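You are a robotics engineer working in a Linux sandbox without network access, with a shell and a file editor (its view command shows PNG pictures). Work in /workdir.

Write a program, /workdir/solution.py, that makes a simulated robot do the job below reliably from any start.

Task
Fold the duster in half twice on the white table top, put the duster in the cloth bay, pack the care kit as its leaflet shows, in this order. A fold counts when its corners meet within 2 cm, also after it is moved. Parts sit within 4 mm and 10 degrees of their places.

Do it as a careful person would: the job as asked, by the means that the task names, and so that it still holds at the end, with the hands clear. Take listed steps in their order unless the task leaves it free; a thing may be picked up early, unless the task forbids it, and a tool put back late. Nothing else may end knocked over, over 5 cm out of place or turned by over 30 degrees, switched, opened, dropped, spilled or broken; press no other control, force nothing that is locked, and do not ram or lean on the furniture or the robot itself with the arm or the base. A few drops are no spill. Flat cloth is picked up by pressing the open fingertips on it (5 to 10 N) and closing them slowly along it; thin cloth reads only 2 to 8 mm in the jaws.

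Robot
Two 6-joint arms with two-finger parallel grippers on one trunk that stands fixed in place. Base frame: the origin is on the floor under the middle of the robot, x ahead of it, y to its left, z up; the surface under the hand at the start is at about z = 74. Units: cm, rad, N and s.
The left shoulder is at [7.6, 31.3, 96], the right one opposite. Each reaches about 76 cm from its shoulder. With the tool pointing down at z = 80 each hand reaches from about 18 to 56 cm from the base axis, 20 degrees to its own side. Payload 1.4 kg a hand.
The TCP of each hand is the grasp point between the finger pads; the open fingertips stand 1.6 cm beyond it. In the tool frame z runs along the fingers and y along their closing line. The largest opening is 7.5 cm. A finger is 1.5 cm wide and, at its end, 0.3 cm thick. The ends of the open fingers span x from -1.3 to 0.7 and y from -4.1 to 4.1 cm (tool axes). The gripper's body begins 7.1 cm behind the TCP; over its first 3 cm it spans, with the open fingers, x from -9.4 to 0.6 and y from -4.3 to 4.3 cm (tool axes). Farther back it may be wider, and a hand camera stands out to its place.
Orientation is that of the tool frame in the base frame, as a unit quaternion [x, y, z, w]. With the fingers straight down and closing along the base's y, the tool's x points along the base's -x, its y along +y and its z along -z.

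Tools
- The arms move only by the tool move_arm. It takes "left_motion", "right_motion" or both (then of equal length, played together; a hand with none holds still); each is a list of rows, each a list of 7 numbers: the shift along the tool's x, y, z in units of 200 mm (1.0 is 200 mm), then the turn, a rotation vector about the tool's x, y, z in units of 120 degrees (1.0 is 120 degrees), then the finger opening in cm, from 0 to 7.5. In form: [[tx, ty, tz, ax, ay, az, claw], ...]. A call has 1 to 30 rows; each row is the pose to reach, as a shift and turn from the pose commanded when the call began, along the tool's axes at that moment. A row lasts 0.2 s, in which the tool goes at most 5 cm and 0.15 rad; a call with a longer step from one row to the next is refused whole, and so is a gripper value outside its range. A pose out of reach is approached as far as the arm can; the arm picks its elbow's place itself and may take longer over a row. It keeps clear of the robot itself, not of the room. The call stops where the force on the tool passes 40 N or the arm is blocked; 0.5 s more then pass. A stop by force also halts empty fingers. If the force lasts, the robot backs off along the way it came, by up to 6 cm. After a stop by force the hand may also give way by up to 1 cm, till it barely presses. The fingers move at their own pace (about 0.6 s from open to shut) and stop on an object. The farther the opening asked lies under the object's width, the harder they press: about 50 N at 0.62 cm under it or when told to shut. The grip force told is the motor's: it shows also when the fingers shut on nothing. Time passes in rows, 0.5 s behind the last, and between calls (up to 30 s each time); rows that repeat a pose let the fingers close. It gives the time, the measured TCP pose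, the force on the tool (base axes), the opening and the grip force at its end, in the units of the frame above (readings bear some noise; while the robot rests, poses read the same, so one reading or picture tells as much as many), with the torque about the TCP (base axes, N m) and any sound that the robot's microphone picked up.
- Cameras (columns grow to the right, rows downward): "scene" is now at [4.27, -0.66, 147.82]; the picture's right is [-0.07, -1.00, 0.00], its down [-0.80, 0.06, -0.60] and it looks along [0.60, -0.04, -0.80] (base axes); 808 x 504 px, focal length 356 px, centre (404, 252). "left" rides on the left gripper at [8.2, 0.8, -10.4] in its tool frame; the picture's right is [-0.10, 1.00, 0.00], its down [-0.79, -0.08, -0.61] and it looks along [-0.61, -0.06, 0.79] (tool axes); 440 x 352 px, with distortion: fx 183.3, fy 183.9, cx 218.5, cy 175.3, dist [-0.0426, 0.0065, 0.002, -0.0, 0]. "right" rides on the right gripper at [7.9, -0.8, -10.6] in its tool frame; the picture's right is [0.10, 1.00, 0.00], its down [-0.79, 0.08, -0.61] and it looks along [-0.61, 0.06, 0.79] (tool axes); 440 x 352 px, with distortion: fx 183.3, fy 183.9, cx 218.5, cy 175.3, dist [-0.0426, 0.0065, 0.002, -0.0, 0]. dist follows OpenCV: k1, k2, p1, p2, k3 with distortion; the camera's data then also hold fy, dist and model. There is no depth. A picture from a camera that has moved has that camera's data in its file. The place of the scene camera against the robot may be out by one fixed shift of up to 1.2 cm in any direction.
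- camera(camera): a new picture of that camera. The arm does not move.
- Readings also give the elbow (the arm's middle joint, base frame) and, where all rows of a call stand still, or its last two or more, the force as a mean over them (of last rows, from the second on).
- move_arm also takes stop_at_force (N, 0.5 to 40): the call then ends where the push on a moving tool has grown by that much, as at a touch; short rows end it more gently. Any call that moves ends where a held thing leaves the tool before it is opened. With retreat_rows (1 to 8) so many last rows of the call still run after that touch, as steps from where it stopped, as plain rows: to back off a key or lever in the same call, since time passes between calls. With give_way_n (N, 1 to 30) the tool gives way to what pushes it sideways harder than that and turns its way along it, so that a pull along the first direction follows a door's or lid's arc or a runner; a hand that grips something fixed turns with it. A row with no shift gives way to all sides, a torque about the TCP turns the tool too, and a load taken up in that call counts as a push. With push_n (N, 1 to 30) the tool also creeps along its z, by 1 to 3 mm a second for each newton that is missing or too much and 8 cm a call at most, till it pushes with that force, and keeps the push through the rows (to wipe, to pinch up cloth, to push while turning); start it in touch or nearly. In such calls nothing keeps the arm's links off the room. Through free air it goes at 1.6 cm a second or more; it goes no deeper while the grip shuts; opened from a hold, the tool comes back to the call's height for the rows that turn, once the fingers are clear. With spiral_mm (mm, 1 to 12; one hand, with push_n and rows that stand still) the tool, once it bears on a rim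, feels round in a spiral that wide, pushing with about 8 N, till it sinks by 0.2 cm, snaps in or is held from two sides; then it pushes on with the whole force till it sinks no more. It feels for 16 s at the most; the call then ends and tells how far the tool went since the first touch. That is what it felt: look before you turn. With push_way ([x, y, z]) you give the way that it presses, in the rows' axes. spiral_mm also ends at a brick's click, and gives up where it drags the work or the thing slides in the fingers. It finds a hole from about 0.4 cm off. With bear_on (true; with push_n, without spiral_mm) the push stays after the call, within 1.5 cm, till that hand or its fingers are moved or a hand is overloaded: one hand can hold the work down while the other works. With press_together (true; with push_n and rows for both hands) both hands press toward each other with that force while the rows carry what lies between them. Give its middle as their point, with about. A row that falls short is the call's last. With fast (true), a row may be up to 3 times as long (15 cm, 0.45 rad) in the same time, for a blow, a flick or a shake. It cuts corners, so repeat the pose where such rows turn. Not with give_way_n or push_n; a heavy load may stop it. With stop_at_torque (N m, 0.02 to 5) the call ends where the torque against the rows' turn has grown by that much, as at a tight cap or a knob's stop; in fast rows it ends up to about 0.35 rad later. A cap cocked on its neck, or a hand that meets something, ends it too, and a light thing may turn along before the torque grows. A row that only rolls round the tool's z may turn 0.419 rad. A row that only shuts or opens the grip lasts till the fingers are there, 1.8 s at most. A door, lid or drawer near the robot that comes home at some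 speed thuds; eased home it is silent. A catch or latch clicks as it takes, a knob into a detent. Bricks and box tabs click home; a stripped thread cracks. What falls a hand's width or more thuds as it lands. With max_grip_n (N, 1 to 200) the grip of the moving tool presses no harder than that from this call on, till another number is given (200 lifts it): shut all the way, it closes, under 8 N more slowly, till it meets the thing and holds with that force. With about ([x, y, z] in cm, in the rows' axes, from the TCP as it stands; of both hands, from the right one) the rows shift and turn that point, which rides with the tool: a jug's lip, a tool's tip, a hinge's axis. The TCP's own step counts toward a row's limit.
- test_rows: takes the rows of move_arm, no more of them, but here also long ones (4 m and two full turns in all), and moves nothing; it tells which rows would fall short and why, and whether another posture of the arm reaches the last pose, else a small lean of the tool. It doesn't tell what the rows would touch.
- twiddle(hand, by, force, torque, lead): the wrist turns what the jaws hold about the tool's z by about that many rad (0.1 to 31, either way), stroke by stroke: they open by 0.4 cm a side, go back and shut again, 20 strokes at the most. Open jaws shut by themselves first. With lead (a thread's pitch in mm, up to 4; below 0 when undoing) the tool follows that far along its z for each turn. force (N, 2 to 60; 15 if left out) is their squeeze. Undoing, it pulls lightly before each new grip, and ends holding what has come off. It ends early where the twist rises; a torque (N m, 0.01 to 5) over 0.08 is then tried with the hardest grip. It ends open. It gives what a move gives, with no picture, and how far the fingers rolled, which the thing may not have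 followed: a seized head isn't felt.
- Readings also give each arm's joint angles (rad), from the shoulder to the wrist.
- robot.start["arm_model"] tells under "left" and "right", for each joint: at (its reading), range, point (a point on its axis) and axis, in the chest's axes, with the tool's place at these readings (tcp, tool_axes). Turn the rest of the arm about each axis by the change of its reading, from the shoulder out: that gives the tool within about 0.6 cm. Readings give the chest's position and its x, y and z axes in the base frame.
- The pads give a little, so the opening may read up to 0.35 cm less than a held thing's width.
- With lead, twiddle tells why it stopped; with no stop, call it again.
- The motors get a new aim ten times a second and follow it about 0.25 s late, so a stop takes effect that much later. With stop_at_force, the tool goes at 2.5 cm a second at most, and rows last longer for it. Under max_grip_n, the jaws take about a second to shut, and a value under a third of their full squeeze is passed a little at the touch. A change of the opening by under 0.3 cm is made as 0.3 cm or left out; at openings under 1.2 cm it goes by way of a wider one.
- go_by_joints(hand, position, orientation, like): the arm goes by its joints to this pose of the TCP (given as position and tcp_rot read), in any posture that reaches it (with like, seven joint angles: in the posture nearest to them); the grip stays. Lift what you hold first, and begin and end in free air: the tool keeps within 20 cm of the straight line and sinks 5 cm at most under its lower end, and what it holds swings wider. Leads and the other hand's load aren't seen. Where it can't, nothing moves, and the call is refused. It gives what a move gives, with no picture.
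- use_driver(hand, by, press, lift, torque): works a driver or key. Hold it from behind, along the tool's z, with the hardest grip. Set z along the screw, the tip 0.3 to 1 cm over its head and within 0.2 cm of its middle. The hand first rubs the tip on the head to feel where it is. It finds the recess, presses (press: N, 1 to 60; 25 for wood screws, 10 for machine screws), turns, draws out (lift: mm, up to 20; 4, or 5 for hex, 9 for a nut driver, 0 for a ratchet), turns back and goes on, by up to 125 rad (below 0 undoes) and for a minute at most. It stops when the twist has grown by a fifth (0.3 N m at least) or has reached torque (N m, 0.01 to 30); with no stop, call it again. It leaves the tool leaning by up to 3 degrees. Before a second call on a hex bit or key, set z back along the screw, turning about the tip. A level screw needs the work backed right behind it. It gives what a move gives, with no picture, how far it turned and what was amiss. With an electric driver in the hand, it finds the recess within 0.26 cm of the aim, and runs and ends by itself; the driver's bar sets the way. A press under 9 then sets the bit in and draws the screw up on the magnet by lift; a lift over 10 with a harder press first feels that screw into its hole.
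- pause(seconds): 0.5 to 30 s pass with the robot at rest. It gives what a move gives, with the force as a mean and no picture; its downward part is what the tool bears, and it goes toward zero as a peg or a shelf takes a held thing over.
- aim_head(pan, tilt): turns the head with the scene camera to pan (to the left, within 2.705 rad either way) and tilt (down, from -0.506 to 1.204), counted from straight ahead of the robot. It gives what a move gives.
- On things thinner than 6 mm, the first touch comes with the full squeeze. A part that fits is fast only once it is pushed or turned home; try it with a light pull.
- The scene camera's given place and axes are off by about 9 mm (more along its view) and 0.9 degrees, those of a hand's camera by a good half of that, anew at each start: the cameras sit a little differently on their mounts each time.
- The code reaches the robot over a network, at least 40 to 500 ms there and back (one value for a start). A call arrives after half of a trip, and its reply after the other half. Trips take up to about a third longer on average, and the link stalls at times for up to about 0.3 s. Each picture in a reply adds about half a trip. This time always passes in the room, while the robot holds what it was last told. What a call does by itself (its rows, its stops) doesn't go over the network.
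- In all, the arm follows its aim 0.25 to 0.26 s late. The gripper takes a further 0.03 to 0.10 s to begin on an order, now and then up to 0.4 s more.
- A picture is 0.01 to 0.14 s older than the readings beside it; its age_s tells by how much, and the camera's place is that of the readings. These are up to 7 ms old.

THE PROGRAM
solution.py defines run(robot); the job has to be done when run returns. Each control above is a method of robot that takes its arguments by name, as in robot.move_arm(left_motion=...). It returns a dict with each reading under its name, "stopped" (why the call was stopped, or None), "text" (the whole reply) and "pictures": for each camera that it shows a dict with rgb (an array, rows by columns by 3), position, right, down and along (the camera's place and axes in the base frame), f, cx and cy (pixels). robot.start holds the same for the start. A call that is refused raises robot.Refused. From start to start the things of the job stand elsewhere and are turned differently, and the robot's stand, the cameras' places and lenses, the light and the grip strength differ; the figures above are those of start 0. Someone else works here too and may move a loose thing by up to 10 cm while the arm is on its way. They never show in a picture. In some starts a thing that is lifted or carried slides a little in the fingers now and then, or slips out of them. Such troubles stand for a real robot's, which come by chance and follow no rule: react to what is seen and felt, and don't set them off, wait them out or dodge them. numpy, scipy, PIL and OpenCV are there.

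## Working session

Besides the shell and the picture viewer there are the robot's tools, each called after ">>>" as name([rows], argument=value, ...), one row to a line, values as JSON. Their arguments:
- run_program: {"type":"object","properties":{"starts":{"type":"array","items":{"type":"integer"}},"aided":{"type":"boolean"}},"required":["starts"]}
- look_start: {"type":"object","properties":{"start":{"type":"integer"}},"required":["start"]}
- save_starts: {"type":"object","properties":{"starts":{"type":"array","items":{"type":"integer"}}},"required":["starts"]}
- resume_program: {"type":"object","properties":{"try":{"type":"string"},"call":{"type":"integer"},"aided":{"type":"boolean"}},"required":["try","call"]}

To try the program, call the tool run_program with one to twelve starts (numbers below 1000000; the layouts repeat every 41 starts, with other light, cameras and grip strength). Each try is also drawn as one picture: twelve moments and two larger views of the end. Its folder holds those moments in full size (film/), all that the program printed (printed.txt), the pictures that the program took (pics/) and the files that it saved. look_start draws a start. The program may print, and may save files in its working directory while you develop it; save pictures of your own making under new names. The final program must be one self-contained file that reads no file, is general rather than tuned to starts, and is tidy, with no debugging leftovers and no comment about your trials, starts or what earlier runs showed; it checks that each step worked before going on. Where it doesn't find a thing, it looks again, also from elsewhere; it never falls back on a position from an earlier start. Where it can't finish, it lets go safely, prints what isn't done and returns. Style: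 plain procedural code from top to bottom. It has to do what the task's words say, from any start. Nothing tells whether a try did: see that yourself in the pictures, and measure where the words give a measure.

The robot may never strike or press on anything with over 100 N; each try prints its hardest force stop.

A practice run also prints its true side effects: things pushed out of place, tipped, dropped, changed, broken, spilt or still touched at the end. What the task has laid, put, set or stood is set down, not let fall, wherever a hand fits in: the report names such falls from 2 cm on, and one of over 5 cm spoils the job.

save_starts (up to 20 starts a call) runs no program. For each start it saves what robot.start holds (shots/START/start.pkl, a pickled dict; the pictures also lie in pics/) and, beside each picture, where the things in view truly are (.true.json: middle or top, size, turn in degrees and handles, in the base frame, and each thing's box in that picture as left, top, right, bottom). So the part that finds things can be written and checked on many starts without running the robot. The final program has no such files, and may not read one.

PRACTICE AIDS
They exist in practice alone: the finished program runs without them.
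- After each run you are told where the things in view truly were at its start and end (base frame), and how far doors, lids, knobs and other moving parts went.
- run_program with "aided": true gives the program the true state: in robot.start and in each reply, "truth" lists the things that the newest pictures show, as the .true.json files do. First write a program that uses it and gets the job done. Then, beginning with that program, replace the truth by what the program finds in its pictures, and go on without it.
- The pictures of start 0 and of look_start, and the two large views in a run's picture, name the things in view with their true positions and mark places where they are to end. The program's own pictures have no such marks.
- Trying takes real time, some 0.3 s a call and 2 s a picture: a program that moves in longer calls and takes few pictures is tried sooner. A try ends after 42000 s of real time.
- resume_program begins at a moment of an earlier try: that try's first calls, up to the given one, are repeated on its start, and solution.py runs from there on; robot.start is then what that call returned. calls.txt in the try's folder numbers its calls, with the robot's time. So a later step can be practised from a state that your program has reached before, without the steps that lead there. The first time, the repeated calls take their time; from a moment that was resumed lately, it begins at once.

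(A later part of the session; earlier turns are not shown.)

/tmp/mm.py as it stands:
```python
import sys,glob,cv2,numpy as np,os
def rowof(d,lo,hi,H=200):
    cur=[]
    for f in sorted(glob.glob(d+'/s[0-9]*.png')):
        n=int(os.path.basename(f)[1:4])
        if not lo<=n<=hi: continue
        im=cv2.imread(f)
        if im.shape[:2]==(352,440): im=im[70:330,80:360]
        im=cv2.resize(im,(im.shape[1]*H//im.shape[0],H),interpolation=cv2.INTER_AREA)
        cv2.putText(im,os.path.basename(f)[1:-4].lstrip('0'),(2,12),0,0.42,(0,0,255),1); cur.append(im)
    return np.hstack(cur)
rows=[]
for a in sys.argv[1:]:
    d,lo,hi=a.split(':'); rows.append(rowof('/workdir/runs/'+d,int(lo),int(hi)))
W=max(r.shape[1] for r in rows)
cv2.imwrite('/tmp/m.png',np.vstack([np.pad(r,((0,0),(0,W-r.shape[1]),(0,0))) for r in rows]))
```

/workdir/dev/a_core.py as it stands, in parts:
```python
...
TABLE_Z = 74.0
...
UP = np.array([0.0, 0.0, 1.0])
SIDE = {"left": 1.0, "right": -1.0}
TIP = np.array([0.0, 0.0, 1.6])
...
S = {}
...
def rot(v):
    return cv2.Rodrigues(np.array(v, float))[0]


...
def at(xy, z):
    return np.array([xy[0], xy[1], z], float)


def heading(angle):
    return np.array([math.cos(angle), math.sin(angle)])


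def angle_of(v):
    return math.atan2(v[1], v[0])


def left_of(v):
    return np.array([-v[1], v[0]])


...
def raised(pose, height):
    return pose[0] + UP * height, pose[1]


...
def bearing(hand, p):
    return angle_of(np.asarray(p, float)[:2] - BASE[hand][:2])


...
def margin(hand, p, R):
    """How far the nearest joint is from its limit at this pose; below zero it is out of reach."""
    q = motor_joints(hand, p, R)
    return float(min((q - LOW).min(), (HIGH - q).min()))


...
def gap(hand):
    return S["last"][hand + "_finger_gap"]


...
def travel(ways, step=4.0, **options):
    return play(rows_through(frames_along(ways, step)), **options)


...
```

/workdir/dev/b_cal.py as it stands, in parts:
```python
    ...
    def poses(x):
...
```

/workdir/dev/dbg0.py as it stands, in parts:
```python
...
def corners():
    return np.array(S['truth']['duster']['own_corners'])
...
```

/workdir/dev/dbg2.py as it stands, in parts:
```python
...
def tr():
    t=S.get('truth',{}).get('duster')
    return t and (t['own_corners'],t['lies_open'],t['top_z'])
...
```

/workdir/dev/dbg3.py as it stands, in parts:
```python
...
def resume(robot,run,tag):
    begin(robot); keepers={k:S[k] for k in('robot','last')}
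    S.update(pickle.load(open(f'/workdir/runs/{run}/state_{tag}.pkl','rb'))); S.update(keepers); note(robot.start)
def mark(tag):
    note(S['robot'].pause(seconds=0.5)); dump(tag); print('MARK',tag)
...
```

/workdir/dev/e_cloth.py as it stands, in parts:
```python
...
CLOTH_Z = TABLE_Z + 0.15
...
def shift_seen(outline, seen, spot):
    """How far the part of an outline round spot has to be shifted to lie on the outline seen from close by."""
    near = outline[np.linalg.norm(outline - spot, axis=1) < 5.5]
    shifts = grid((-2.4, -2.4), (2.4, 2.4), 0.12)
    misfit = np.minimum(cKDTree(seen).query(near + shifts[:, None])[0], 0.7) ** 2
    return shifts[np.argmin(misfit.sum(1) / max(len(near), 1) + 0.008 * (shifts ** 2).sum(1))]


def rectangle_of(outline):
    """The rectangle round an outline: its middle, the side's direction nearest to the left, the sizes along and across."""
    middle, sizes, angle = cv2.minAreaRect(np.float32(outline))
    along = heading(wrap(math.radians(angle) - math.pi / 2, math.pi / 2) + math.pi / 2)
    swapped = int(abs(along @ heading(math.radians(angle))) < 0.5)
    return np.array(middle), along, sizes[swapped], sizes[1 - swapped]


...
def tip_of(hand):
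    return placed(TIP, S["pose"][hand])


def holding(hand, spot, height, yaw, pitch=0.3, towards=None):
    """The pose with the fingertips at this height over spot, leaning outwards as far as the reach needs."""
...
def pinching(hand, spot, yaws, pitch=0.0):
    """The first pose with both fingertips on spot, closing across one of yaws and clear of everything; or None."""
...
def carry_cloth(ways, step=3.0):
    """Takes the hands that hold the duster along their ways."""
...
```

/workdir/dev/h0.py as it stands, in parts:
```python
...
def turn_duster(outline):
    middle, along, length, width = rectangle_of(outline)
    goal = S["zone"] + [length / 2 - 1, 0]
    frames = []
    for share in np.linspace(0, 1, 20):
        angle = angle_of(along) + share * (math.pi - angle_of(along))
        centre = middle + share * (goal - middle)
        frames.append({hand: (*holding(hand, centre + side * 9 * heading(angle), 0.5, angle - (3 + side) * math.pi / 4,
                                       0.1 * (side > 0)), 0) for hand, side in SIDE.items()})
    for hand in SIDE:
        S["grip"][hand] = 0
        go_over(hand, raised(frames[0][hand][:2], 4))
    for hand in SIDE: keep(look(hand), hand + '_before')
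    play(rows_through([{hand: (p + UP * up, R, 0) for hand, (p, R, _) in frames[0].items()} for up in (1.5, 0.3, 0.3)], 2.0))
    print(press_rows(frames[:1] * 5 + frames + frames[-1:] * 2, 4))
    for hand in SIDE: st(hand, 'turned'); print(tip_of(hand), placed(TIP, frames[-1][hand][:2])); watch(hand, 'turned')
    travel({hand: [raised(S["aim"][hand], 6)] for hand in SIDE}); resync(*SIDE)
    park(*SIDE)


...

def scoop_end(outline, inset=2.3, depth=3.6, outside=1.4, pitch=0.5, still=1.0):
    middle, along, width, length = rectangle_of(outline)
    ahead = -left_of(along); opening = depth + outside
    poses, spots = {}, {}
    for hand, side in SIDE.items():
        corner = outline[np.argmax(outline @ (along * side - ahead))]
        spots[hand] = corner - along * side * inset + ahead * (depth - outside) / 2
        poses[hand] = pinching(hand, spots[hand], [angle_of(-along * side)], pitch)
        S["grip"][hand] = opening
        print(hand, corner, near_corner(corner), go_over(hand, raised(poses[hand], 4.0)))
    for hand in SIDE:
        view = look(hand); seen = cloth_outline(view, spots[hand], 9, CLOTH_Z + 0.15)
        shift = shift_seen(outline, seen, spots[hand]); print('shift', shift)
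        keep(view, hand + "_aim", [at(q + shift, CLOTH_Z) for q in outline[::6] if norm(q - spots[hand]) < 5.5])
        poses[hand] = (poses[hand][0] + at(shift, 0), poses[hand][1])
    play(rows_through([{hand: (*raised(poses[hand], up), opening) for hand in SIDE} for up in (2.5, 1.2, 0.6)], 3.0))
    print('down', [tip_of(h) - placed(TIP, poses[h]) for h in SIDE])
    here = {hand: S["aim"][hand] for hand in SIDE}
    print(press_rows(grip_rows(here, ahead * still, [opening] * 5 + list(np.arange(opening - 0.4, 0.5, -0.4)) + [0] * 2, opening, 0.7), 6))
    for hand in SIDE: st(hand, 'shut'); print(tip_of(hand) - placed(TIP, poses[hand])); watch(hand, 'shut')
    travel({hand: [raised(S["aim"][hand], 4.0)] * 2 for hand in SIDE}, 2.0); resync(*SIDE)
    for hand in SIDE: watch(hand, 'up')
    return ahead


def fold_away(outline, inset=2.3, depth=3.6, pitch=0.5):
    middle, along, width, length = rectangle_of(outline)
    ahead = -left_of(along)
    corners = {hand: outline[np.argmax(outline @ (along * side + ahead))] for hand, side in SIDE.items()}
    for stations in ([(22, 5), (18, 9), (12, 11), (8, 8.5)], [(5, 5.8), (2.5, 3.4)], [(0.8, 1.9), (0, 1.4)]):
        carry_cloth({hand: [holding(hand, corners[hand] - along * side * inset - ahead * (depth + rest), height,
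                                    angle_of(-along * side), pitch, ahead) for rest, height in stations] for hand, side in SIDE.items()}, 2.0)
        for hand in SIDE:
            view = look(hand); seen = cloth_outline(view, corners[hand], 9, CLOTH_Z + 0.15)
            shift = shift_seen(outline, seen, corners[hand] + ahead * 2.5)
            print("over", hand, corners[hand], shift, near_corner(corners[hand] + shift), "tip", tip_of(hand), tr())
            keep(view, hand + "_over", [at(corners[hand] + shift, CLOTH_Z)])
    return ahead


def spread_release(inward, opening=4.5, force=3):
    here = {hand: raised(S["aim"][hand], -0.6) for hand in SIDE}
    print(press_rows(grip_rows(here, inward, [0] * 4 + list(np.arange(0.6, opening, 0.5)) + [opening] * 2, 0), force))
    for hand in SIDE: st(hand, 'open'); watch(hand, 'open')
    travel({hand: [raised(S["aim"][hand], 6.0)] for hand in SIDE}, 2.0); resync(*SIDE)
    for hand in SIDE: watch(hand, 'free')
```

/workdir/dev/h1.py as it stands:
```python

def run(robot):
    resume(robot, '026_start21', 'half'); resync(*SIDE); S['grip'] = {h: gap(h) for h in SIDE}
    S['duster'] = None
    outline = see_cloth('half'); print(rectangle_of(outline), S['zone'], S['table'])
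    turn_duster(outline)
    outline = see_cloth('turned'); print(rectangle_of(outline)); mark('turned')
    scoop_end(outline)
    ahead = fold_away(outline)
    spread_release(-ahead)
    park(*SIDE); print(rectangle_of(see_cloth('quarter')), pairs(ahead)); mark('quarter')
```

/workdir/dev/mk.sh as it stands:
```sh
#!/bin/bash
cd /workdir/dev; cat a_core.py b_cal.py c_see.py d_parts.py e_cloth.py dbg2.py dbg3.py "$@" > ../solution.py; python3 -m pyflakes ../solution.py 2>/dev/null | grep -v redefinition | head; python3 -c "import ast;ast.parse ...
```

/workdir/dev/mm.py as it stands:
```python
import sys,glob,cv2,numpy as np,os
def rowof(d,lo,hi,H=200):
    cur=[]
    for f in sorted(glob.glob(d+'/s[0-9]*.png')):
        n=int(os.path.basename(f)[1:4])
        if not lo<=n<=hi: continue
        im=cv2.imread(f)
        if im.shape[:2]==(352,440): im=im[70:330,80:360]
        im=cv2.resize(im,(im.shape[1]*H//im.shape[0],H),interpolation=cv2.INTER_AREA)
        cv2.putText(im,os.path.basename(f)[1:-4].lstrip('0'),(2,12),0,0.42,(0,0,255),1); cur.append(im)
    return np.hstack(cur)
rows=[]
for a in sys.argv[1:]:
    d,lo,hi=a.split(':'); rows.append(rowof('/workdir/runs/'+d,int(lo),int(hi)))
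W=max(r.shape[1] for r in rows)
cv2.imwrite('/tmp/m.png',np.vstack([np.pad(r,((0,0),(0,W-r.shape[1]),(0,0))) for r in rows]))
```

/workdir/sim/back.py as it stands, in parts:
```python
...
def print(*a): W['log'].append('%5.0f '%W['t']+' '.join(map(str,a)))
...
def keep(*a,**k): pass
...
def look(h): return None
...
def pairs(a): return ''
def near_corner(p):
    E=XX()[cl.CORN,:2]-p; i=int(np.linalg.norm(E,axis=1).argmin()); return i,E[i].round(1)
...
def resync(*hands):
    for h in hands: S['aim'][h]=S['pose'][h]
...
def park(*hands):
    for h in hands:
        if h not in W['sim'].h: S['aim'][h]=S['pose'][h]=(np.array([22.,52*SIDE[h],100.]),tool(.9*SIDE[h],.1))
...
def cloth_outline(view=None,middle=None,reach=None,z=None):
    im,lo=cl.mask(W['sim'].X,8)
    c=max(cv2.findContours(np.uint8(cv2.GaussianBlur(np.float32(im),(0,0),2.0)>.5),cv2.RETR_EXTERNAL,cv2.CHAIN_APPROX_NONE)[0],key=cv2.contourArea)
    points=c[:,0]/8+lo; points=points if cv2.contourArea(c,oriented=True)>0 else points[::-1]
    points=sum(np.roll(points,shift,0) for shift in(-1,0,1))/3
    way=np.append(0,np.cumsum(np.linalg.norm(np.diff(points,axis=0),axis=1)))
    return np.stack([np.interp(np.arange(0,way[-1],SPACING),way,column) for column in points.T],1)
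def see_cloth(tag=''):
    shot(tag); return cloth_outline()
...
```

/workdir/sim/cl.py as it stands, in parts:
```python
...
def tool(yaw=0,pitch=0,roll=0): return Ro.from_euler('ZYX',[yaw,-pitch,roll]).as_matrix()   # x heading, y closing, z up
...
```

>>> resume_program(try="026_start21", call=304, aided=true)

```text
start 21: the program crashed; ended at 572 s after 42 calls; force stops 0; side effects: none; picture: runs/043_start21/film.png
truly, at the start (base frame, cm): duster middle [49.1, -17.2, 76.3], its own corners [[45.2, -20.5, 74.1], [53.9, -25.7, 74.1], [45.2, -21.4, 78.3], [41.5, -6.6, 74.1]], 22% lying open; white table top top [56.0, -17.0, 74.0], turned -90.0 degrees; cloth bay top [49.5, -49.5, 74.4], turned -90.0 degrees; worktop oil bottle middle [71.4, 22.9, 79.6], turned 135.0 degrees; green beeswax tin middle [40.9, 23.1, 76.3], turned 171.0 degrees; touch up pot middle [25.3, 14.3, 76.9], turned -159.0 degrees; cork block middle [42.9, 14.0, 77.7], turned 141.0 degrees; brown filler stick middle [51.7, -2.6, 77.0], turned 117.0 degrees; white filler stick middle [28.0, 3.3, 77.0], turned -165.0 degrees; black filler stick middle [53.1, 10.6, 77.0], turned 133.0 degrees; yellow filler stick middle [47.5, 21.4, 77.0], turned -62.0 degrees; folded shorts middle [41.0, 63.8, 76.4], turned -89.0 degrees; folded shorts middle [40.4, 62.9, 74.8], turned -91.0 degrees; care kit caddy middle [43.1, -49.5, 75.7], turned -90.0 degrees
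truly, at the end (base frame, cm): duster middle [38.7, -8.0, 74.3], its own corners [[23.2, -13.2, 74.1], [52.3, -16.0, 74.1], [51.8, -16.4, 74.8], [24.2, -12.5, 74.2]], 50% lying open; white table top top [56.0, -17.0, 74.0], turned -90.0 degrees; cloth bay top [49.5, -49.5, 74.4], turned -90.0 degrees; worktop oil bottle middle [71.4, 22.9, 79.6], turned 135.0 degrees; green beeswax tin middle [40.9, 23.1, 76.3], turned 171.0 degrees; cork block middle [51.2, 33.7, 77.7], turned -176.0 degrees; brown filler stick middle [33.0, 19.2, 77.0], turned 159.0 degrees; black filler stick middle [27.2, 21.2, 77.0], turned 158.0 degrees; yellow filler stick middle [47.5, 21.4, 77.0], turned -62.0 degrees; care kit caddy middle [43.1, -49.5, 75.7], turned -90.0 degrees
Traceback (most recent call last):
  File "solution.py", line 2187, in run
    scoop_end(outline)
    ~~~~~~~~~^^^^^^^^^
  File "solution.py", line 2143, in scoop_end
    print(hand, corner, near_corner(corner), go_over(hand, raised(poses[hand], 4.0)))
                                                           ~~~~~~^^^^^^^^^^^^^^^^^^
  File "solution.py", line 83, in raised
    return pose[0] + UP * height, pose[1]
           ~~~~^^^
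TypeError: 'NoneType' object is not subscriptable
```

```bash
cd /workdir; cut -c1-250 runs/043_start21/log.txt; python3 dev/mm.py 043_start21:0:30; grep -n pause runs/043_start21/calls.txt | tail -2
```

```text
 525.8 top 1 half ([[25.5, 4.3, 74.1], [32.3, -23.8, 74.3], [31.8, -23.3, 75.0], [26.5, 3.6, 74.2]], 0.5, 75.9) area 419 [28.9, 1.0, 27.4, 1.2, 28.3, 28.0]
 525.8 (array([35.73, -8.25]), array([-0.21,  0.98]), 29.81316566467285, 14.769383430480957) [25. -7.] [ 55.93 -16.88]
 553.0 True
 553.0 turned left p [29.65 -6.49 75.49] aim [29.65 -6.49 75.49] F [-0.3, 1.0, 4.0] T [0.01, 0.03, -0.01] gap 0.0 44.3 None
 553.0 [29.8 -6.5 73.9] [29.91 -7.   74.5 ]
 553.0 turned ([[23.1, -13.2, 74.1], [52.3, -16.0, 74.1], [51.8, -16.4, 74.8], [24.1, -12.5, 74.2]], 0.5, 75.9) [29.3, 0.9, 28.0, 1.2, 28.9, 28.4] 0.0 tip [29.8 -6.5 73.9]
 553.0 turned right p [48.1  -8.09 76.04] aim [48.1  -8.09 76.04] F [-1.7, -1.5, 3.5] T [0.0, 0.01, 0.0] gap 0.0 43.3 None
 553.0 [48.11 -8.13 74.45] [47.91 -7.   74.5 ]
 553.0 turned ([[23.1, -13.2, 74.1], [52.3, -16.0, 74.1], [51.8, -16.4, 74.8], [24.1, -12.5, 74.2]], 0.5, 75.9) [29.3, 0.9, 28.0, 1.2, 28.9, 28.4] 0.0 tip [48.11 -8.13 74.45]
 555.7    PLAY None ['left hand out of reach, approached as far as the arm can: row 2 (row 2: the arm would meet the other arm; short by 1.2 cm and 0.0 rad)']
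 557.6    PLAY None ['left hand out of reach, approached as far as the arm can: row 1 (row 1: the arm would meet the other arm; short by 2.0 cm and 0.0 rad)']
 558.9    PLAY None ['left hand out of reach, approached as far as the arm can: row 1 (row 1: the arm would meet the other arm; short by 2.7 cm and 0.0 rad)']
 560.0    PLAY None ['right hand out of reach, approached as far as the arm can: row 1 (row 1: the arm would meet the other arm; short by 1.7 cm and 0.035 rad)']
 560.0 top 6 turned ([[23.2, -13.2, 74.1], [52.3, -16.0, 74.1], [51.8, -16.4, 74.8], [24.2, -12.5, 74.2]], 0.5, 75.9) area 107 [29.2, 0.9, 27.9, 1.2, 28.8, 28.3]
 560.0 (array([34.12, -3.5 ]), array([0., 1.]), 8.0, 19.75)
 562.5 MARK turned
 565.5    PLAY None ['left hand out of reach, approached as far as the arm can: row 1 (row 1: the arm would meet the other arm; short by 1.0 cm and 0.0 rad)']
 565.5 left [25.13  0.3 ] (3, array([ -0.9, -12.5])) False
304:304 525.8 s pause
329:329 562.5 s pause
```

View /tmp/m.png

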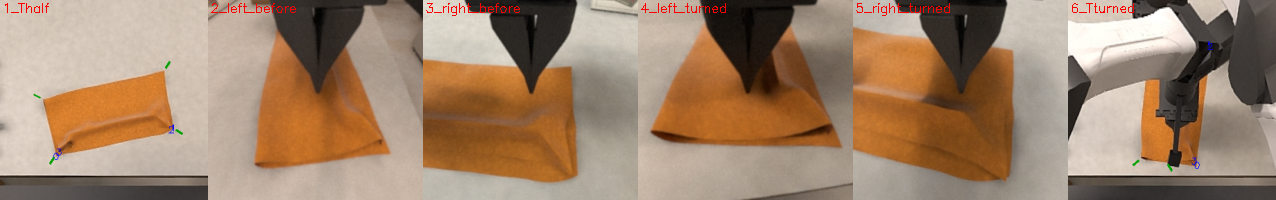

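```bash
cd /workdir/dev
python3 - <<'E'
s=open('h0.py').read()
old=s[s.index("        frames.append({hand: (*holding(hand, centre"):s.index("    for hand in SIDE:\n        S[\"grip\"][hand] = 0")]
new='''        frames.append({hand: (*leaning(hand, centre + side * 9 * heading(angle), 0.5,
                                       rot([-0.3 * side * share, 0, 0]) @ tool(angle - (2.25 if side < 0 else 4.6) * math.pi / 4)), 0)
                       for hand, side in SIDE.items()})
'''
s=s.replace(old,new).replace("share * (math.pi - angle_of(along))","share * (math.pi + 0.08 - angle_of(along))")
s=s.replace("""    travel({hand: [raised(S["aim"][hand], 6)] for hand in SIDE}); resync(*SIDE)
""","""    travel({hand: [raised(S["aim"][hand], 4), (S["aim"][hand][0] + [0, 10 * side, 12], S["aim"][hand][1])] for hand, side in SIDE.items()}); resync(*SIDE)
""")
s+='''

def leaning(hand, spot, height, R):
    tip, axis = at(spot, TABLE_Z + height), at(left_of(heading(bearing(hand, spot))), 0)
    for lean in np.arange(0, 1.2, 0.04):
        leant = rot(-lean * axis) @ R
        if margin(hand, tip - leant @ TIP, leant) > 0.1:
            break
    return tip - leant @ TIP, leant
'''
s=s.replace("goal = S[\"zone\"] + [length / 2 - 1, 0]","goal = S[\"zone\"] + [length / 2, 0]")
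open('h0.py','w').write(s)
E
./mk.sh h0.py h1.py
```

```text
(no output)
```

>>> resume_program(try="026_start21", call=304, aided=true)

```text
start 21: the program ran to its end; ended at 634 s after 68 calls; force stops 0; side effects: none; picture: runs/044_start21/film.png
truly, at the start (base frame, cm): duster middle [49.1, -17.2, 76.3], its own corners [[45.2, -20.5, 74.1], [53.9, -25.7, 74.1], [45.2, -21.4, 78.3], [41.5, -6.6, 74.1]], 22% lying open; white table top top [56.0, -17.0, 74.0], turned -90.0 degrees; cloth bay top [49.5, -49.5, 74.4], turned -90.0 degrees; worktop oil bottle middle [71.4, 22.9, 79.6], turned 135.0 degrees; green beeswax tin middle [40.9, 23.1, 76.3], turned 171.0 degrees; touch up pot middle [25.3, 14.3, 76.9], turned -159.0 degrees; cork block middle [42.9, 14.0, 77.7], turned 141.0 degrees; brown filler stick middle [51.7, -2.6, 77.0], turned 117.0 degrees; white filler stick middle [28.0, 3.3, 77.0], turned -165.0 degrees; black filler stick middle [53.1, 10.6, 77.0], turned 133.0 degrees; yellow filler stick middle [47.5, 21.4, 77.0], turned -62.0 degrees; folded shorts middle [41.0, 63.8, 76.4], turned -89.0 degrees; folded shorts middle [40.4, 62.9, 74.8], turned -91.0 degrees; care kit caddy middle [43.1, -49.5, 75.7], turned -90.0 degrees
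truly, at the end (base frame, cm): duster middle [48.2, -7.1, 74.9], its own corners [[39.9, -7.3, 77.6], [54.4, -14.8, 74.1], [54.9, -14.8, 74.8], [50.2, -13.4, 74.4]], 24% lying open; white table top top [56.0, -17.0, 74.0], turned -90.0 degrees; cloth bay top [49.5, -49.5, 74.4], turned -90.0 degrees; worktop oil bottle middle [71.4, 22.9, 79.6], turned 135.0 degrees; green beeswax tin middle [40.9, 23.1, 76.3], turned 171.0 degrees; touch up pot middle [32.8, 30.6, 75.6], turned 171.0 degrees; cork block middle [51.2, 33.7, 77.7], turned -176.0 degrees; brown filler stick middle [33.0, 19.2, 77.0], turned 159.0 degrees; white filler stick middle [41.1, 35.3, 77.0], turned -82.0 degrees; black filler stick middle [27.2, 21.2, 77.0], turned 158.0 degrees; yellow filler stick middle [47.5, 21.4, 77.0], turned -62.0 degrees; care kit caddy middle [43.1, -49.5, 75.7], turned -90.0 degrees; folded shorts middle [41.0, 63.8, 76.4], turned -89.0 degrees; folded shorts middle [40.4, 62.9, 74.8], turned -91.0 degrees
```

```bash
cd /workdir; r=$(ls runs | tail -1); cut -c1-250 runs/$r/log.txt; python3 dev/mm.py $r:1:8 $r:9:16 $r:17:24; grep -n pause runs/$r/calls.txt | tail -2
```

```text
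 525.8 top 1 half ([[25.5, 4.3, 74.1], [32.3, -23.8, 74.3], [31.8, -23.3, 75.0], [26.5, 3.6, 74.2]], 0.5, 75.9) area 419 [28.9, 1.0, 27.4, 1.2, 28.3, 28.0]
 525.8 (array([35.73, -8.25]), array([-0.21,  0.98]), 29.788429260253906, 14.77623462677002) [25. -7.] [ 55.93 -16.88]
 553.7 True
 553.7 turned left p [30.72 -7.18 75.48] aim [30.72 -7.18 75.48] F [-0.6, 2.0, 7.3] T [0.07, -0.01, 0.02] gap 0.0 43.7 None
 553.7 [30.72 -7.69 73.96] [30.92 -7.72 74.5 ]
 553.7 turned ([[24.5, -14.6, 74.1], [53.7, -14.6, 74.1], [53.3, -15.1, 74.8], [25.4, -13.8, 74.2]], 0.5, 75.9) [29.2, 0.9, 27.9, 1.2, 28.8, 28.3] 0.0 tip [30.72 -7.69 73.96]
 553.7 turned right p [49.04 -7.64 76.11] aim [49.04 -7.64 76.11] F [-1.6, -0.9, 3.1] T [0.0, 0.04, -0.01] gap 0.0 43.6 None
 553.7 [49.04 -7.19 74.58] [48.87 -6.28 74.5 ]
 553.7 turned ([[24.5, -14.6, 74.1], [53.7, -14.6, 74.1], [53.3, -15.1, 74.8], [25.4, -13.8, 74.2]], 0.5, 75.9) [29.2, 0.9, 27.9, 1.2, 28.8, 28.3] 0.0 tip [49.04 -7.19 74.58]
 564.0 top 6 turned ([[24.5, -14.6, 74.1], [53.8, -14.6, 74.1], [53.3, -15.0, 74.8], [25.5, -13.8, 74.2]], 0.5, 75.9) area 416 [29.3, 0.9, 27.8, 1.3, 28.8, 28.3]
 564.0 (array([39.53, -7.37]), array([0.02, 1.  ]), 14.692037582397461, 29.616968154907227)
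 566.2 MARK turned
 578.6 left [25.4  -0.91] (3, array([  0.1, -12.6])) True
 590.1 right [ 24.65 -13.96] (0, array([-0.2, -0.4])) True
 590.1 shift [0. 0.]
 590.1 shift [-0.12  0.12]
 593.3 down [array([-0.55,  1.29,  0.44]), array([-0.25,  0.19,  1.36])]
 598.0 True
 598.0 shut left p [27.78 -1.44 75.63] aim [27.78 -1.44 75.63] F [-2.5, 3.8, 8.7] T [-0.16, 0.0, 0.0] gap 0.18 57.1 None
 598.0 [1.28 1.02 0.22]
 598.0 shut ([[24.9, -13.5, 74.1], [53.2, -13.8, 74.1], [52.8, -14.2, 74.7], [27.5, -12.1, 74.1]], 0.46, 76.2) [28.3, 0.8, 25.4, 3.0, 27.9, 25.8] 0.18 tip [27.75 -2.21 74.22]
 598.0 shut right p [ 27.46 -12.01  75.97] aim [ 27.46 -12.01  75.97] F [-1.8, -3.9, 6.7] T [0.54, -0.02, 0.02] gap 0.16 56.6 None
 598.0 [1.8  0.39 0.61]
 598.0 shut ([[24.9, -13.5, 74.1], [53.2, -13.8, 74.1], [52.8, -14.2, 74.7], [27.5, -12.1, 74.1]], 0.46, 76.2) [28.3, 0.8, 25.4, 3.0, 27.9, 25.8] 0.16 tip [ 27.47 -11.17  74.61]
 601.0 up ([[24.0, -13.5, 74.2], [53.1, -13.8, 74.1], [52.7, -14.2, 74.8], [27.5, -12.5, 77.2]], 0.47, 78.7) [29.1, 0.9, 25.4, 4.7, 28.7, 25.8] 0.18 tip [27.98 -2.49 77.07]
 601.0 up ([[24.0, -13.5, 74.2], [53.1, -13.8, 74.1], [52.7, -14.2, 74.8], [27.5, -12.5, 77.2]], 0.47, 78.7) [29.1, 0.9, 25.4, 4.7, 28.7, 25.8] 0.16 tip [ 27.48 -11.52  77.75]
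 605.8 over left [54.35 -0.69] [0.24 0.6 ] (1, array([ -2.7, -14.1])) tip [42.77 -2.69 82.73] ([[33.1, -6.6, 74.6], [51.9, -14.5, 74.1], [51.4, -14.9, 74.7], [42.2, -13.0, 82.7]], 0.31, 84.2)
 605.8 over right [ 53.58 -14.58] [-1.92  0.48] (1, array([ 0.2, -0.1])) tip [ 42.16 -11.97  83.33] ([[33.1, -6.6, 74.6], [51.9, -14.5, 74.1], [51.4, -14.9, 74.7], [42.2, -13.0, 82.7]], 0.31, 84.2)
 609.2 over left [54.35 -0.69] [0.72 0.48] (1, array([ -3.2, -14.1])) tip [48.21 -2.76 77.68] ([[36.7, -6.3, 77.5], [51.9, -14.6, 74.1], [51.9, -14.8, 74.8], [47.6, -13.1, 77.6]], 0.26, 79.1)
 609.2 over right [ 53.58 -14.58] [-2.16  0.36] (1, array([ 0.5, -0.1])) tip [ 47.6  -12.08  78.25] ([[36.7, -6.3, 77.5], [51.9, -14.6, 74.1], [51.9, -14.8, 74.8], [47.6, -13.1, 77.6]], 0.26, 79.1)
 612.4 over left [54.35 -0.69] [-2.28  1.2 ] (3, array([ -1.8, -13.2])) tip [50.78 -2.68 75.66] ([[39.7, -6.5, 78.0], [53.6, -14.7, 74.1], [54.0, -14.7, 74.7], [50.3, -13.0, 75.6]], 0.24, 78.4)
 612.4 over right [ 53.58 -14.58] [-0.12  0.24] (1, array([ 0.1, -0.1])) tip [ 50.28 -11.98  76.21] ([[39.7, -6.5, 78.0], [53.6, -14.7, 74.1], [54.0, -14.7, 74.7], [50.3, -13.0, 75.6]], 0.24, 78.4)
 617.8 True
 617.8 open left p [53.04 -2.18 75.98] aim [53.04 -2.18 75.98] F [-2.9, 1.6, 3.0] T [-0.07, 0.13, -0.01] gap 4.53 0.7 None
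 617.8 open ([[40.3, -7.2, 78.1], [54.5, -14.8, 74.1], [55.0, -14.7, 74.1], [50.5, -13.4, 74.6]], 0.24, 78.2) [16.6, 0.5, 4.7, 12.4, 17.0, 4.3] 4.53 tip [53.03 -2.95 74.57]
 617.8 open right p [ 52.38 -13.23  76.18] aim [ 52.38 -13.23  76.18] F [-2.2, -1.2, 3.6] T [0.04, 0.06, 0.03] gap 4.5 1.1 None
 617.8 open ([[40.3, -7.2, 78.1], [54.5, -14.8, 74.1], [55.0, -14.7, 74.1], [50.5, -13.4, 74.5]], 0.24, 78.2) [16.6, 0.5, 4.7, 12.5, 17.0, 4.3] 4.5 tip [ 52.4  -12.47  74.77]
 621.1 free ([[39.9, -7.3, 77.6], [54.4, -14.8, 74.1], [54.9, -14.8, 74.8], [50.2, -13.4, 74.4]], 0.24, 78.2) [16.7, 0.9, 4.9, 12.4, 17.0, 4.4] 4.51 tip [52.96 -2.87 78.57]
 621.1 free ([[39.9, -7.3, 77.6], [54.4, -14.8, 74.1], [54.9, -14.8, 74.8], [50.2, -13.4, 74.4]], 0.24, 78.2) [16.7, 0.9, 4.9, 12.4, 17.0, 4.4] 4.5 tip [ 52.4  -12.43  79.24]
 631.0 top 23 quarter ([[39.9, -7.3, 77.6], [54.4, -14.8, 74.1], [54.9, -14.8, 74.8], [50.2, -13.4, 74.4]], 0.24, 78.2) area 186 [16.7, 0.9, 4.9, 12.4, 17.0, 4.4]
 631.0 (array([48.24, -6.95]), array([0.1, 1. ]), 14.834234237670898, 15.071014404296875) ('in frame', [[-10.0, 5.1, 3.6], [4.6, -2.1, 0.1], [5.1, -2.1, 0.8], [0.4, -0.8, 0.4]])
 633.4 MARK quarter
326:326 566.2 s pause
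372:372 633.4 s pause
```

View /tmp/m.png

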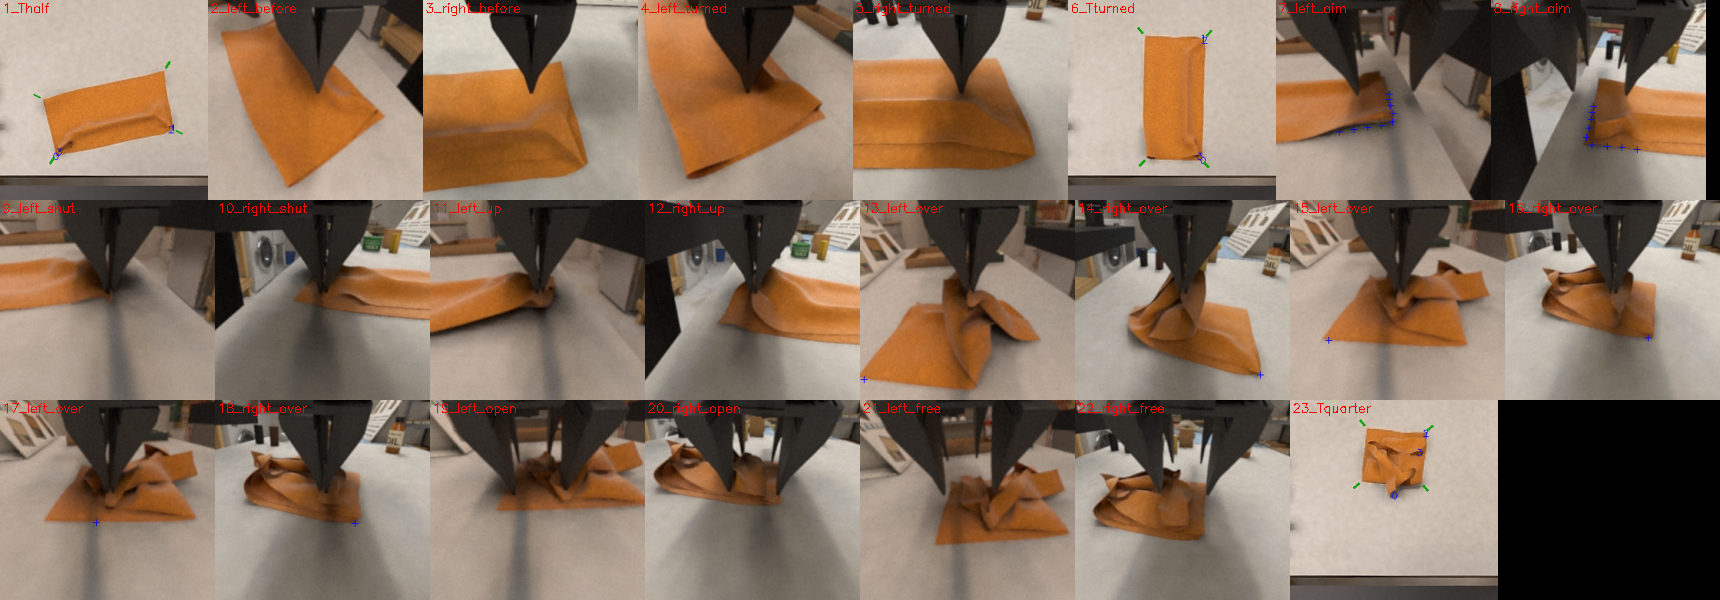

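```bash
cd /workdir/dev; python3 - <<'E'
s=open('h0.py').read()
s=s.replace("""        corner = outline[np.argmax(outline @ (along * side - ahead))]
        spots""","""        corner = middle + along * side * width / 2 - ahead * length / 2
        spots""")
s=s.replace("""        poses[hand] = pinching(hand, spots[hand], [angle_of(-along * side)], pitch)
""","""        R = tool(angle_of(-along * side), pitch)
        poses[hand] = (at(spots[hand], TABLE_Z) - R @ TIP + UP * 0.7 * math.sin(pitch), R)
""")
s=s.replace("inset=2.3","inset=2.4").replace("pitch=0.5","pitch=0.62")
s=s.replace("corners = {hand: outline[np.argmax(outline @ (along * side + ahead))] for hand, side in SIDE.items()}","corners = {hand: middle + along * side * width / 2 + ahead * length / 2 for hand, side in SIDE.items()}")
s=s.replace("""            keep(view, hand + "_over", [at(corners[hand] + shift, CLOTH_Z)])
""","""            keep(view, hand + "_over", [at(corners[hand] + shift, CLOTH_Z)])
""")
open('h0.py','w').write(s)
E
cat > h2.py <<'E'

def run(robot):
    resume(robot, '044_start21', 'turned'); resync(*SIDE); S['grip'] = {h: gap(h) for h in SIDE}
    outline = see_cloth('turned'); print(rectangle_of(outline))
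    scoop_end(outline)
    ahead = fold_away(outline)
    spread_release(-ahead)
    park(*SIDE); print(rectangle_of(see_cloth('quarter')), pairs(ahead)); mark('quarter')
E
./mk.sh h0.py h2.py
cat > last.sh <<'E'
#!/bin/bash
# last.sh [regex to drop] ranges...: log and montage of the newest run
cd /workdir; r=$(ls runs | tail -1); echo $r; grep -Ev "$1" runs/$r/log.txt | cut -c1-230; shift; a=""; for x in "$@"; do a="$a $r:$x"; done; python3 dev/mm.py $a; grep pause runs/$r/calls.txt | tail -1
E
chmod +x last.sh
```

```text
(no output)
```

>>> resume_program(try="044_start21", call=326, aided=true)

```text
start 21: the program crashed; ended at 614 s after 34 calls; force stops 0; side effects: ck cloth is still touched; picture: runs/045_start21/film.png
truly, at the start (base frame, cm): duster middle [49.1, -17.2, 76.3], its own corners [[45.2, -20.5, 74.1], [53.9, -25.7, 74.1], [45.2, -21.4, 78.3], [41.5, -6.6, 74.1]], 22% lying open; white table top top [56.0, -17.0, 74.0], turned -90.0 degrees; cloth bay top [49.5, -49.5, 74.4], turned -90.0 degrees; worktop oil bottle middle [71.4, 22.9, 79.6], turned 135.0 degrees; green beeswax tin middle [40.9, 23.1, 76.3], turned 171.0 degrees; touch up pot middle [25.3, 14.3, 76.9], turned -159.0 degrees; cork block middle [42.9, 14.0, 77.7], turned 141.0 degrees; brown filler stick middle [51.7, -2.6, 77.0], turned 117.0 degrees; white filler stick middle [28.0, 3.3, 77.0], turned -165.0 degrees; black filler stick middle [53.1, 10.6, 77.0], turned 133.0 degrees; yellow filler stick middle [47.5, 21.4, 77.0], turned -62.0 degrees; folded shorts middle [41.0, 63.8, 76.4], turned -89.0 degrees; folded shorts middle [40.4, 62.9, 74.8], turned -91.0 degrees; care kit caddy middle [43.1, -49.5, 75.7], turned -90.0 degrees
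truly, at the end (base frame, cm): duster middle [47.3, -8.6, 74.6], its own corners [[50.6, -15.6, 75.8], [54.7, -14.2, 74.1], [54.8, -14.4, 74.8], [50.7, -14.6, 78.9]], 26% lying open; white table top top [56.0, -17.0, 74.0], turned -90.0 degrees; worktop oil bottle middle [71.4, 22.9, 79.6], turned 135.0 degrees; green beeswax tin middle [40.9, 23.1, 76.3], turned 171.0 degrees; touch up pot middle [32.8, 30.6, 75.6], turned 171.0 degrees; cork block middle [51.2, 33.7, 77.7], turned -176.0 degrees; brown filler stick middle [33.0, 19.2, 77.0], turned 159.0 degrees; black filler stick middle [27.2, 21.2, 77.0], turned 158.0 degrees; yellow filler stick middle [47.5, 21.4, 77.0], turned -62.0 degrees; care kit caddy middle [43.1, -49.5, 75.7], turned -90.0 degrees; care kit leaflet middle [77.7, -44.3, 87.3], turned -87.0 degrees
Traceback (most recent call last):
  File "solution.py", line 2196, in run
    ahead = fold_away(outline)
  File "solution.py", line 2170, in fold_away
    shift = shift_seen(outline, seen, corners[hand] + ahead * 2.5)
  File "solution.py", line 1605, in shift_seen
    misfit = np.minimum(cKDTree(seen).query(near + shifts[:, None])[0], 0.7) ** 2
                        ~~~~~~~^^^^^^
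  File "scipy/spatial/_ckdtree.pyx", line 556, in scipy.spatial._ckdtree.cKDTree.__init__
ValueError: data must be of shape (n, m), where there are n points of dimension m
```

```bash
/workdir/dev/last.sh "over left" 2:9 10:18
```

```text
045_start21
 566.2 top 1 turned ([[24.5, -14.6, 74.1], [53.8, -14.6, 74.1], [53.3, -15.0, 74.8], [25.5, -13.8, 74.2]], 0.5, 75.9) area 416 [29.3, 0.9, 27.8, 1.3, 28.8, 28.3]
 566.2 (array([39.53, -7.38]), array([0.02, 1.  ]), 14.712485313415527, 29.61859130859375)
 579.6 left [24.86  0.23] (3, array([  0.6, -13.8])) True
 590.5 right [ 24.6  -14.48] (0, array([-0.1,  0.1])) True
 590.5 shift [0. 0.]
 590.5 shift [0.36 0.72]
 593.5 down [array([-0.26, -0.07,  1.  ]), array([0.21, 0.24, 1.01])]
 598.1 True
 598.1 shut left p [28.03 -2.58 75.54] aim [28.03 -2.58 75.54] F [-2.0, 1.1, 5.9] T [-0.05, -0.04, 0.06] gap 0.42 6.4 None
 598.1 [ 2.1  -1.43 -0.09]
 598.1 shut ([[28.4, -13.9, 74.3], [53.4, -14.4, 74.1], [53.0, -14.9, 74.8], [28.4, -13.1, 77.4]], 0.45, 77.6) [25.0, 0.9, 24.8, 3.2, 24.6, 25.3] 0.42 tip [28.01 -3.62 74.32]
 598.1 shut right p [ 28.44 -11.53  75.84] aim [ 28.44 -11.53  75.84] F [-2.1, 0.5, 7.1] T [-0.03, -0.02, -0.01] gap 0.22 56.9 None
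 598.1 [2.36 0.85 0.19]
 598.1 shut ([[28.4, -13.9, 74.3], [53.4, -14.4, 74.1], [53.0, -14.9, 74.8], [28.4, -13.1, 77.4]], 0.45, 77.6) [25.0, 0.9, 24.8, 3.2, 24.6, 25.3] 0.22 tip [ 28.46 -10.53  74.59]
 601.2 up ([[27.9, -14.8, 77.1], [53.2, -14.6, 74.1], [52.8, -15.0, 74.7], [28.1, -13.8, 80.2]], 0.46, 80.2) [25.5, 0.8, 25.3, 3.3, 25.0, 25.8] 0.19 tip [27.37 -2.15 76.17]
 601.2 up ([[27.9, -14.8, 77.1], [53.2, -14.6, 74.1], [52.8, -15.0, 74.7], [28.1, -13.8, 80.2]], 0.46, 80.2) [25.5, 0.8, 25.3, 3.3, 25.0, 25.8] 0.22 tip [ 28.07 -11.35  77.39]
 605.9 over right [ 54.21 -15.  ] [-0.84 -0.12] (2, array([-0.4,  0.5])) tip [ 42.67 -12.2   83.08] ([[42.5, -15.6, 82.8], [53.3, -14.6, 74.1], [53.0, -14.9, 74.8], [42.6, -14.6, 85.8]], 0.27, 85.9)
 609.5 over right [ 54.21 -15.  ] [-0.84 -0.12] (2, array([-0.3,  0.5])) tip [ 48.01 -12.31  77.89] ([[47.9, -15.7, 77.6], [53.3, -14.6, 74.1], [53.1, -14.9, 74.9], [48.0, -14.7, 80.7]], 0.26, 80.7)
326 566.2 s pause
```

View /tmp/m.png

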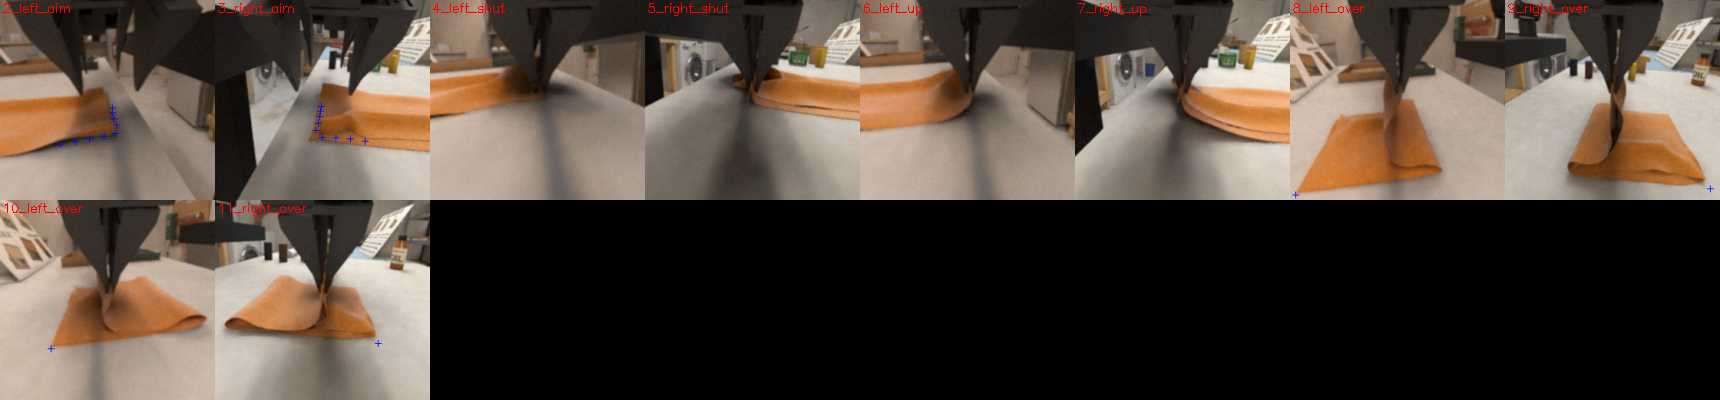

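```bash
cd /workdir/dev; python3 - <<'E'
s=open('h0.py').read()
a=s.index("def fold_away"); b=s.index("def spread_release")
s=s[:a]+'''def fold_away(outline, inset=2.4, depth=3.6, pitch=0.62):
    middle, along, width, length = rectangle_of(outline)
    ahead = -left_of(along)
    corners = {hand: middle + along * side * (width / 2 - 0.3) + ahead * (length / 2 - 0.3) for hand, side in SIDE.items()}
    shifts = {hand: np.zeros(2) for hand in SIDE}
    for stations in ([(22, 5), (18, 9), (12, 11), (8, 8.5)], [(5, 5.8), (2.5, 3.6)], [(0.8, 2.4), (0, 1.8)]):
        carry_cloth({hand: [holding(hand, corners[hand] + shifts[hand] - along * side * inset - ahead * (depth + rest), height,
                                    angle_of(-along * side), pitch, ahead) for rest, height in stations] for hand, side in SIDE.items()}, 2.0)
        for hand in SIDE:
            view = look(hand); seen = cloth_outline(view, corners[hand], 9, CLOTH_Z + 0.1)
            if seen is not None and stations[-1][0]:
                shifts[hand] = shift_seen(outline, seen, corners[hand] + ahead * 2.5)
            print("over", hand, corners[hand], shifts[hand], near_corner(corners[hand] + shifts[hand]), "tip", tip_of(hand), tr())
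            keep(view, hand + "_over", [at(corners[hand] + shifts[hand], CLOTH_Z)])
    return ahead


'''+s[b:]
s=s.replace("raised(S[\"aim\"][hand], -0.6)","raised(S[\"aim\"][hand], -0.7)")
open('h0.py','w').write(s)
s=open('h2.py').read()
s=s.replace("    spread_release(-ahead)","    mark('down'); spread_release(-ahead)")
open('h2.py','w').write(s)
E
./mk.sh h0.py h2.py
```

```text
(no output)
```

>>> resume_program(try="044_start21", call=326, aided=true)

```text
start 21: the program ran to its end; ended at 635 s after 46 calls; force stops 0; side effects: none; picture: runs/046_start21/film.png
truly, at the start (base frame, cm): duster middle [49.1, -17.2, 76.3], its own corners [[45.2, -20.5, 74.1], [53.9, -25.7, 74.1], [45.2, -21.4, 78.3], [41.5, -6.6, 74.1]], 22% lying open; white table top top [56.0, -17.0, 74.0], turned -90.0 degrees; cloth bay top [49.5, -49.5, 74.4], turned -90.0 degrees; worktop oil bottle middle [71.4, 22.9, 79.6], turned 135.0 degrees; green beeswax tin middle [40.9, 23.1, 76.3], turned 171.0 degrees; touch up pot middle [25.3, 14.3, 76.9], turned -159.0 degrees; cork block middle [42.9, 14.0, 77.7], turned 141.0 degrees; brown filler stick middle [51.7, -2.6, 77.0], turned 117.0 degrees; white filler stick middle [28.0, 3.3, 77.0], turned -165.0 degrees; black filler stick middle [53.1, 10.6, 77.0], turned 133.0 degrees; yellow filler stick middle [47.5, 21.4, 77.0], turned -62.0 degrees; folded shorts middle [41.0, 63.8, 76.4], turned -89.0 degrees; folded shorts middle [40.4, 62.9, 74.8], turned -91.0 degrees; care kit caddy middle [43.1, -49.5, 75.7], turned -90.0 degrees
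truly, at the end (base frame, cm): duster middle [46.6, -8.6, 74.3], its own corners [[51.8, -14.9, 76.3], [54.1, -14.3, 74.1], [54.4, -14.4, 74.5], [54.1, -14.2, 75.2]], 27% lying open; white table top top [56.0, -17.0, 74.0], turned -90.0 degrees; cloth bay top [49.5, -49.5, 74.4], turned -90.0 degrees; worktop oil bottle middle [71.4, 22.9, 79.6], turned 135.0 degrees; green beeswax tin middle [40.9, 23.1, 76.3], turned 171.0 degrees; touch up pot middle [32.8, 30.6, 75.6], turned 171.0 degrees; cork block middle [51.2, 33.7, 77.7], turned -176.0 degrees; brown filler stick middle [33.0, 19.2, 77.0], turned 159.0 degrees; white filler stick middle [41.1, 35.3, 77.0], turned -82.0 degrees; black filler stick middle [27.2, 21.2, 77.0], turned 158.0 degrees; yellow filler stick middle [47.5, 21.4, 77.0], turned -62.0 degrees; care kit caddy middle [43.1, -49.5, 75.7], turned -90.0 degrees; folded shorts middle [41.0, 63.8, 76.4], turned -89.0 degrees; folded shorts middle [40.4, 62.9, 74.8], turned -91.0 degrees
```

```bash
/workdir/dev/last.sh "over left|^ *5[0-9][0-9]" 10:18
```

```text
046_start21
 601.4 up ([[27.9, -14.4, 77.0], [53.2, -14.5, 74.1], [52.8, -15.0, 74.7], [28.0, -14.3, 80.0]], 0.46, 80.3) [25.5, 0.9, 25.4, 3.0, 25.0, 25.9] 0.19 tip [27.43 -2.34 76.25]
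 601.4 up ([[27.9, -14.4, 77.0], [53.2, -14.5, 74.1], [52.8, -15.0, 74.7], [28.0, -14.3, 80.0]], 0.46, 80.3) [25.5, 0.9, 25.4, 3.0, 25.0, 25.9] 0.22 tip [ 28.04 -11.38  77.35]
 606.3 over right [ 53.92 -14.69] [-0.84 -0.12] (2, array([-0.1,  0.2])) tip [ 42.33 -12.11  82.86] ([[42.1, -15.1, 82.6], [53.3, -14.6, 74.1], [53.0, -14.9, 74.7], [42.2, -14.9, 85.5]], 0.28, 85.9)
 609.9 over right [ 53.92 -14.69] [-0.96 -0.12] (2, array([0. , 0.2])) tip [ 46.89 -12.    78.13] ([[46.8, -14.9, 77.8], [53.3, -14.5, 74.1], [53.0, -14.9, 74.9], [46.8, -14.8, 80.7]], 0.26, 81.2)
 612.7 over right [ 53.92 -14.69] [-0.96 -0.12] (2, array([1.2, 0.7])) tip [ 49.39 -12.02  76.38] ([[49.2, -14.9, 76.0], [54.2, -14.1, 74.1], [54.2, -14.4, 75.0], [49.2, -14.7, 78.9]], 0.26, 79.4)
 615.6 MARK down
 619.4 True
 619.4 open left p [52.07 -1.11 75.89] aim [52.07 -1.11 75.89] F [-2.7, 0.8, 4.3] T [0.01, 0.05, 0.0] gap 4.51 0.6 None
 619.4 open ([[51.3, -14.7, 76.6], [54.2, -14.3, 74.1], [54.4, -14.2, 74.2], [53.8, -14.3, 75.5]], 0.26, 76.6) [3.8, 0.2, 1.4, 2.8, 4.0, 1.5] 4.51 tip [52.07 -2.05 74.59]
 619.4 open right p [ 51.76 -13.27  76.18] aim [ 51.76 -13.27  76.18] F [-2.7, -0.5, 4.6] T [0.0, 0.11, 0.05] gap 4.5 0.1 None
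 619.4 open ([[51.3, -14.7, 76.6], [54.2, -14.3, 74.1], [54.4, -14.2, 74.2], [53.8, -14.3, 75.5]], 0.26, 76.6) [3.8, 0.2, 1.4, 2.8, 4.0, 1.5] 4.5 tip [ 51.79 -12.33  74.88]
 622.6 free ([[51.8, -14.9, 76.3], [54.1, -14.3, 74.1], [54.4, -14.4, 74.5], [54.1, -14.2, 75.2]], 0.27, 76.4) [3.2, 0.5, 0.8, 2.6, 3.2, 1.1] 4.51 tip [51.81 -1.78 78.77]
 622.6 free ([[51.8, -14.9, 76.3], [54.1, -14.3, 74.1], [54.4, -14.4, 74.5], [54.1, -14.2, 75.2]], 0.27, 76.4) [3.2, 0.5, 0.8, 2.6, 3.2, 1.1] 4.48 tip [ 51.54 -12.39  79.5 ]
 632.8 top 18 quarter ([[51.8, -14.9, 76.3], [54.1, -14.3, 74.1], [54.4, -14.4, 74.5], [54.1, -14.2, 75.2]], 0.27, 76.4) area 219 [3.2, 0.5, 0.8, 2.6, 3.2, 1.1]
 632.8 (array([46.68, -8.02]), array([-0.1 ,  0.99]), 15.120779991149902, 15.304207801818848) ('in frame', [[-1.8, -0.5, 2.3], [0.5, 0.2, 0.1], [0.8, 0.1, 0.5], [0.5, 0.3, 1.2]])
 635.2 MARK quarter
372 635.2 s pause
```

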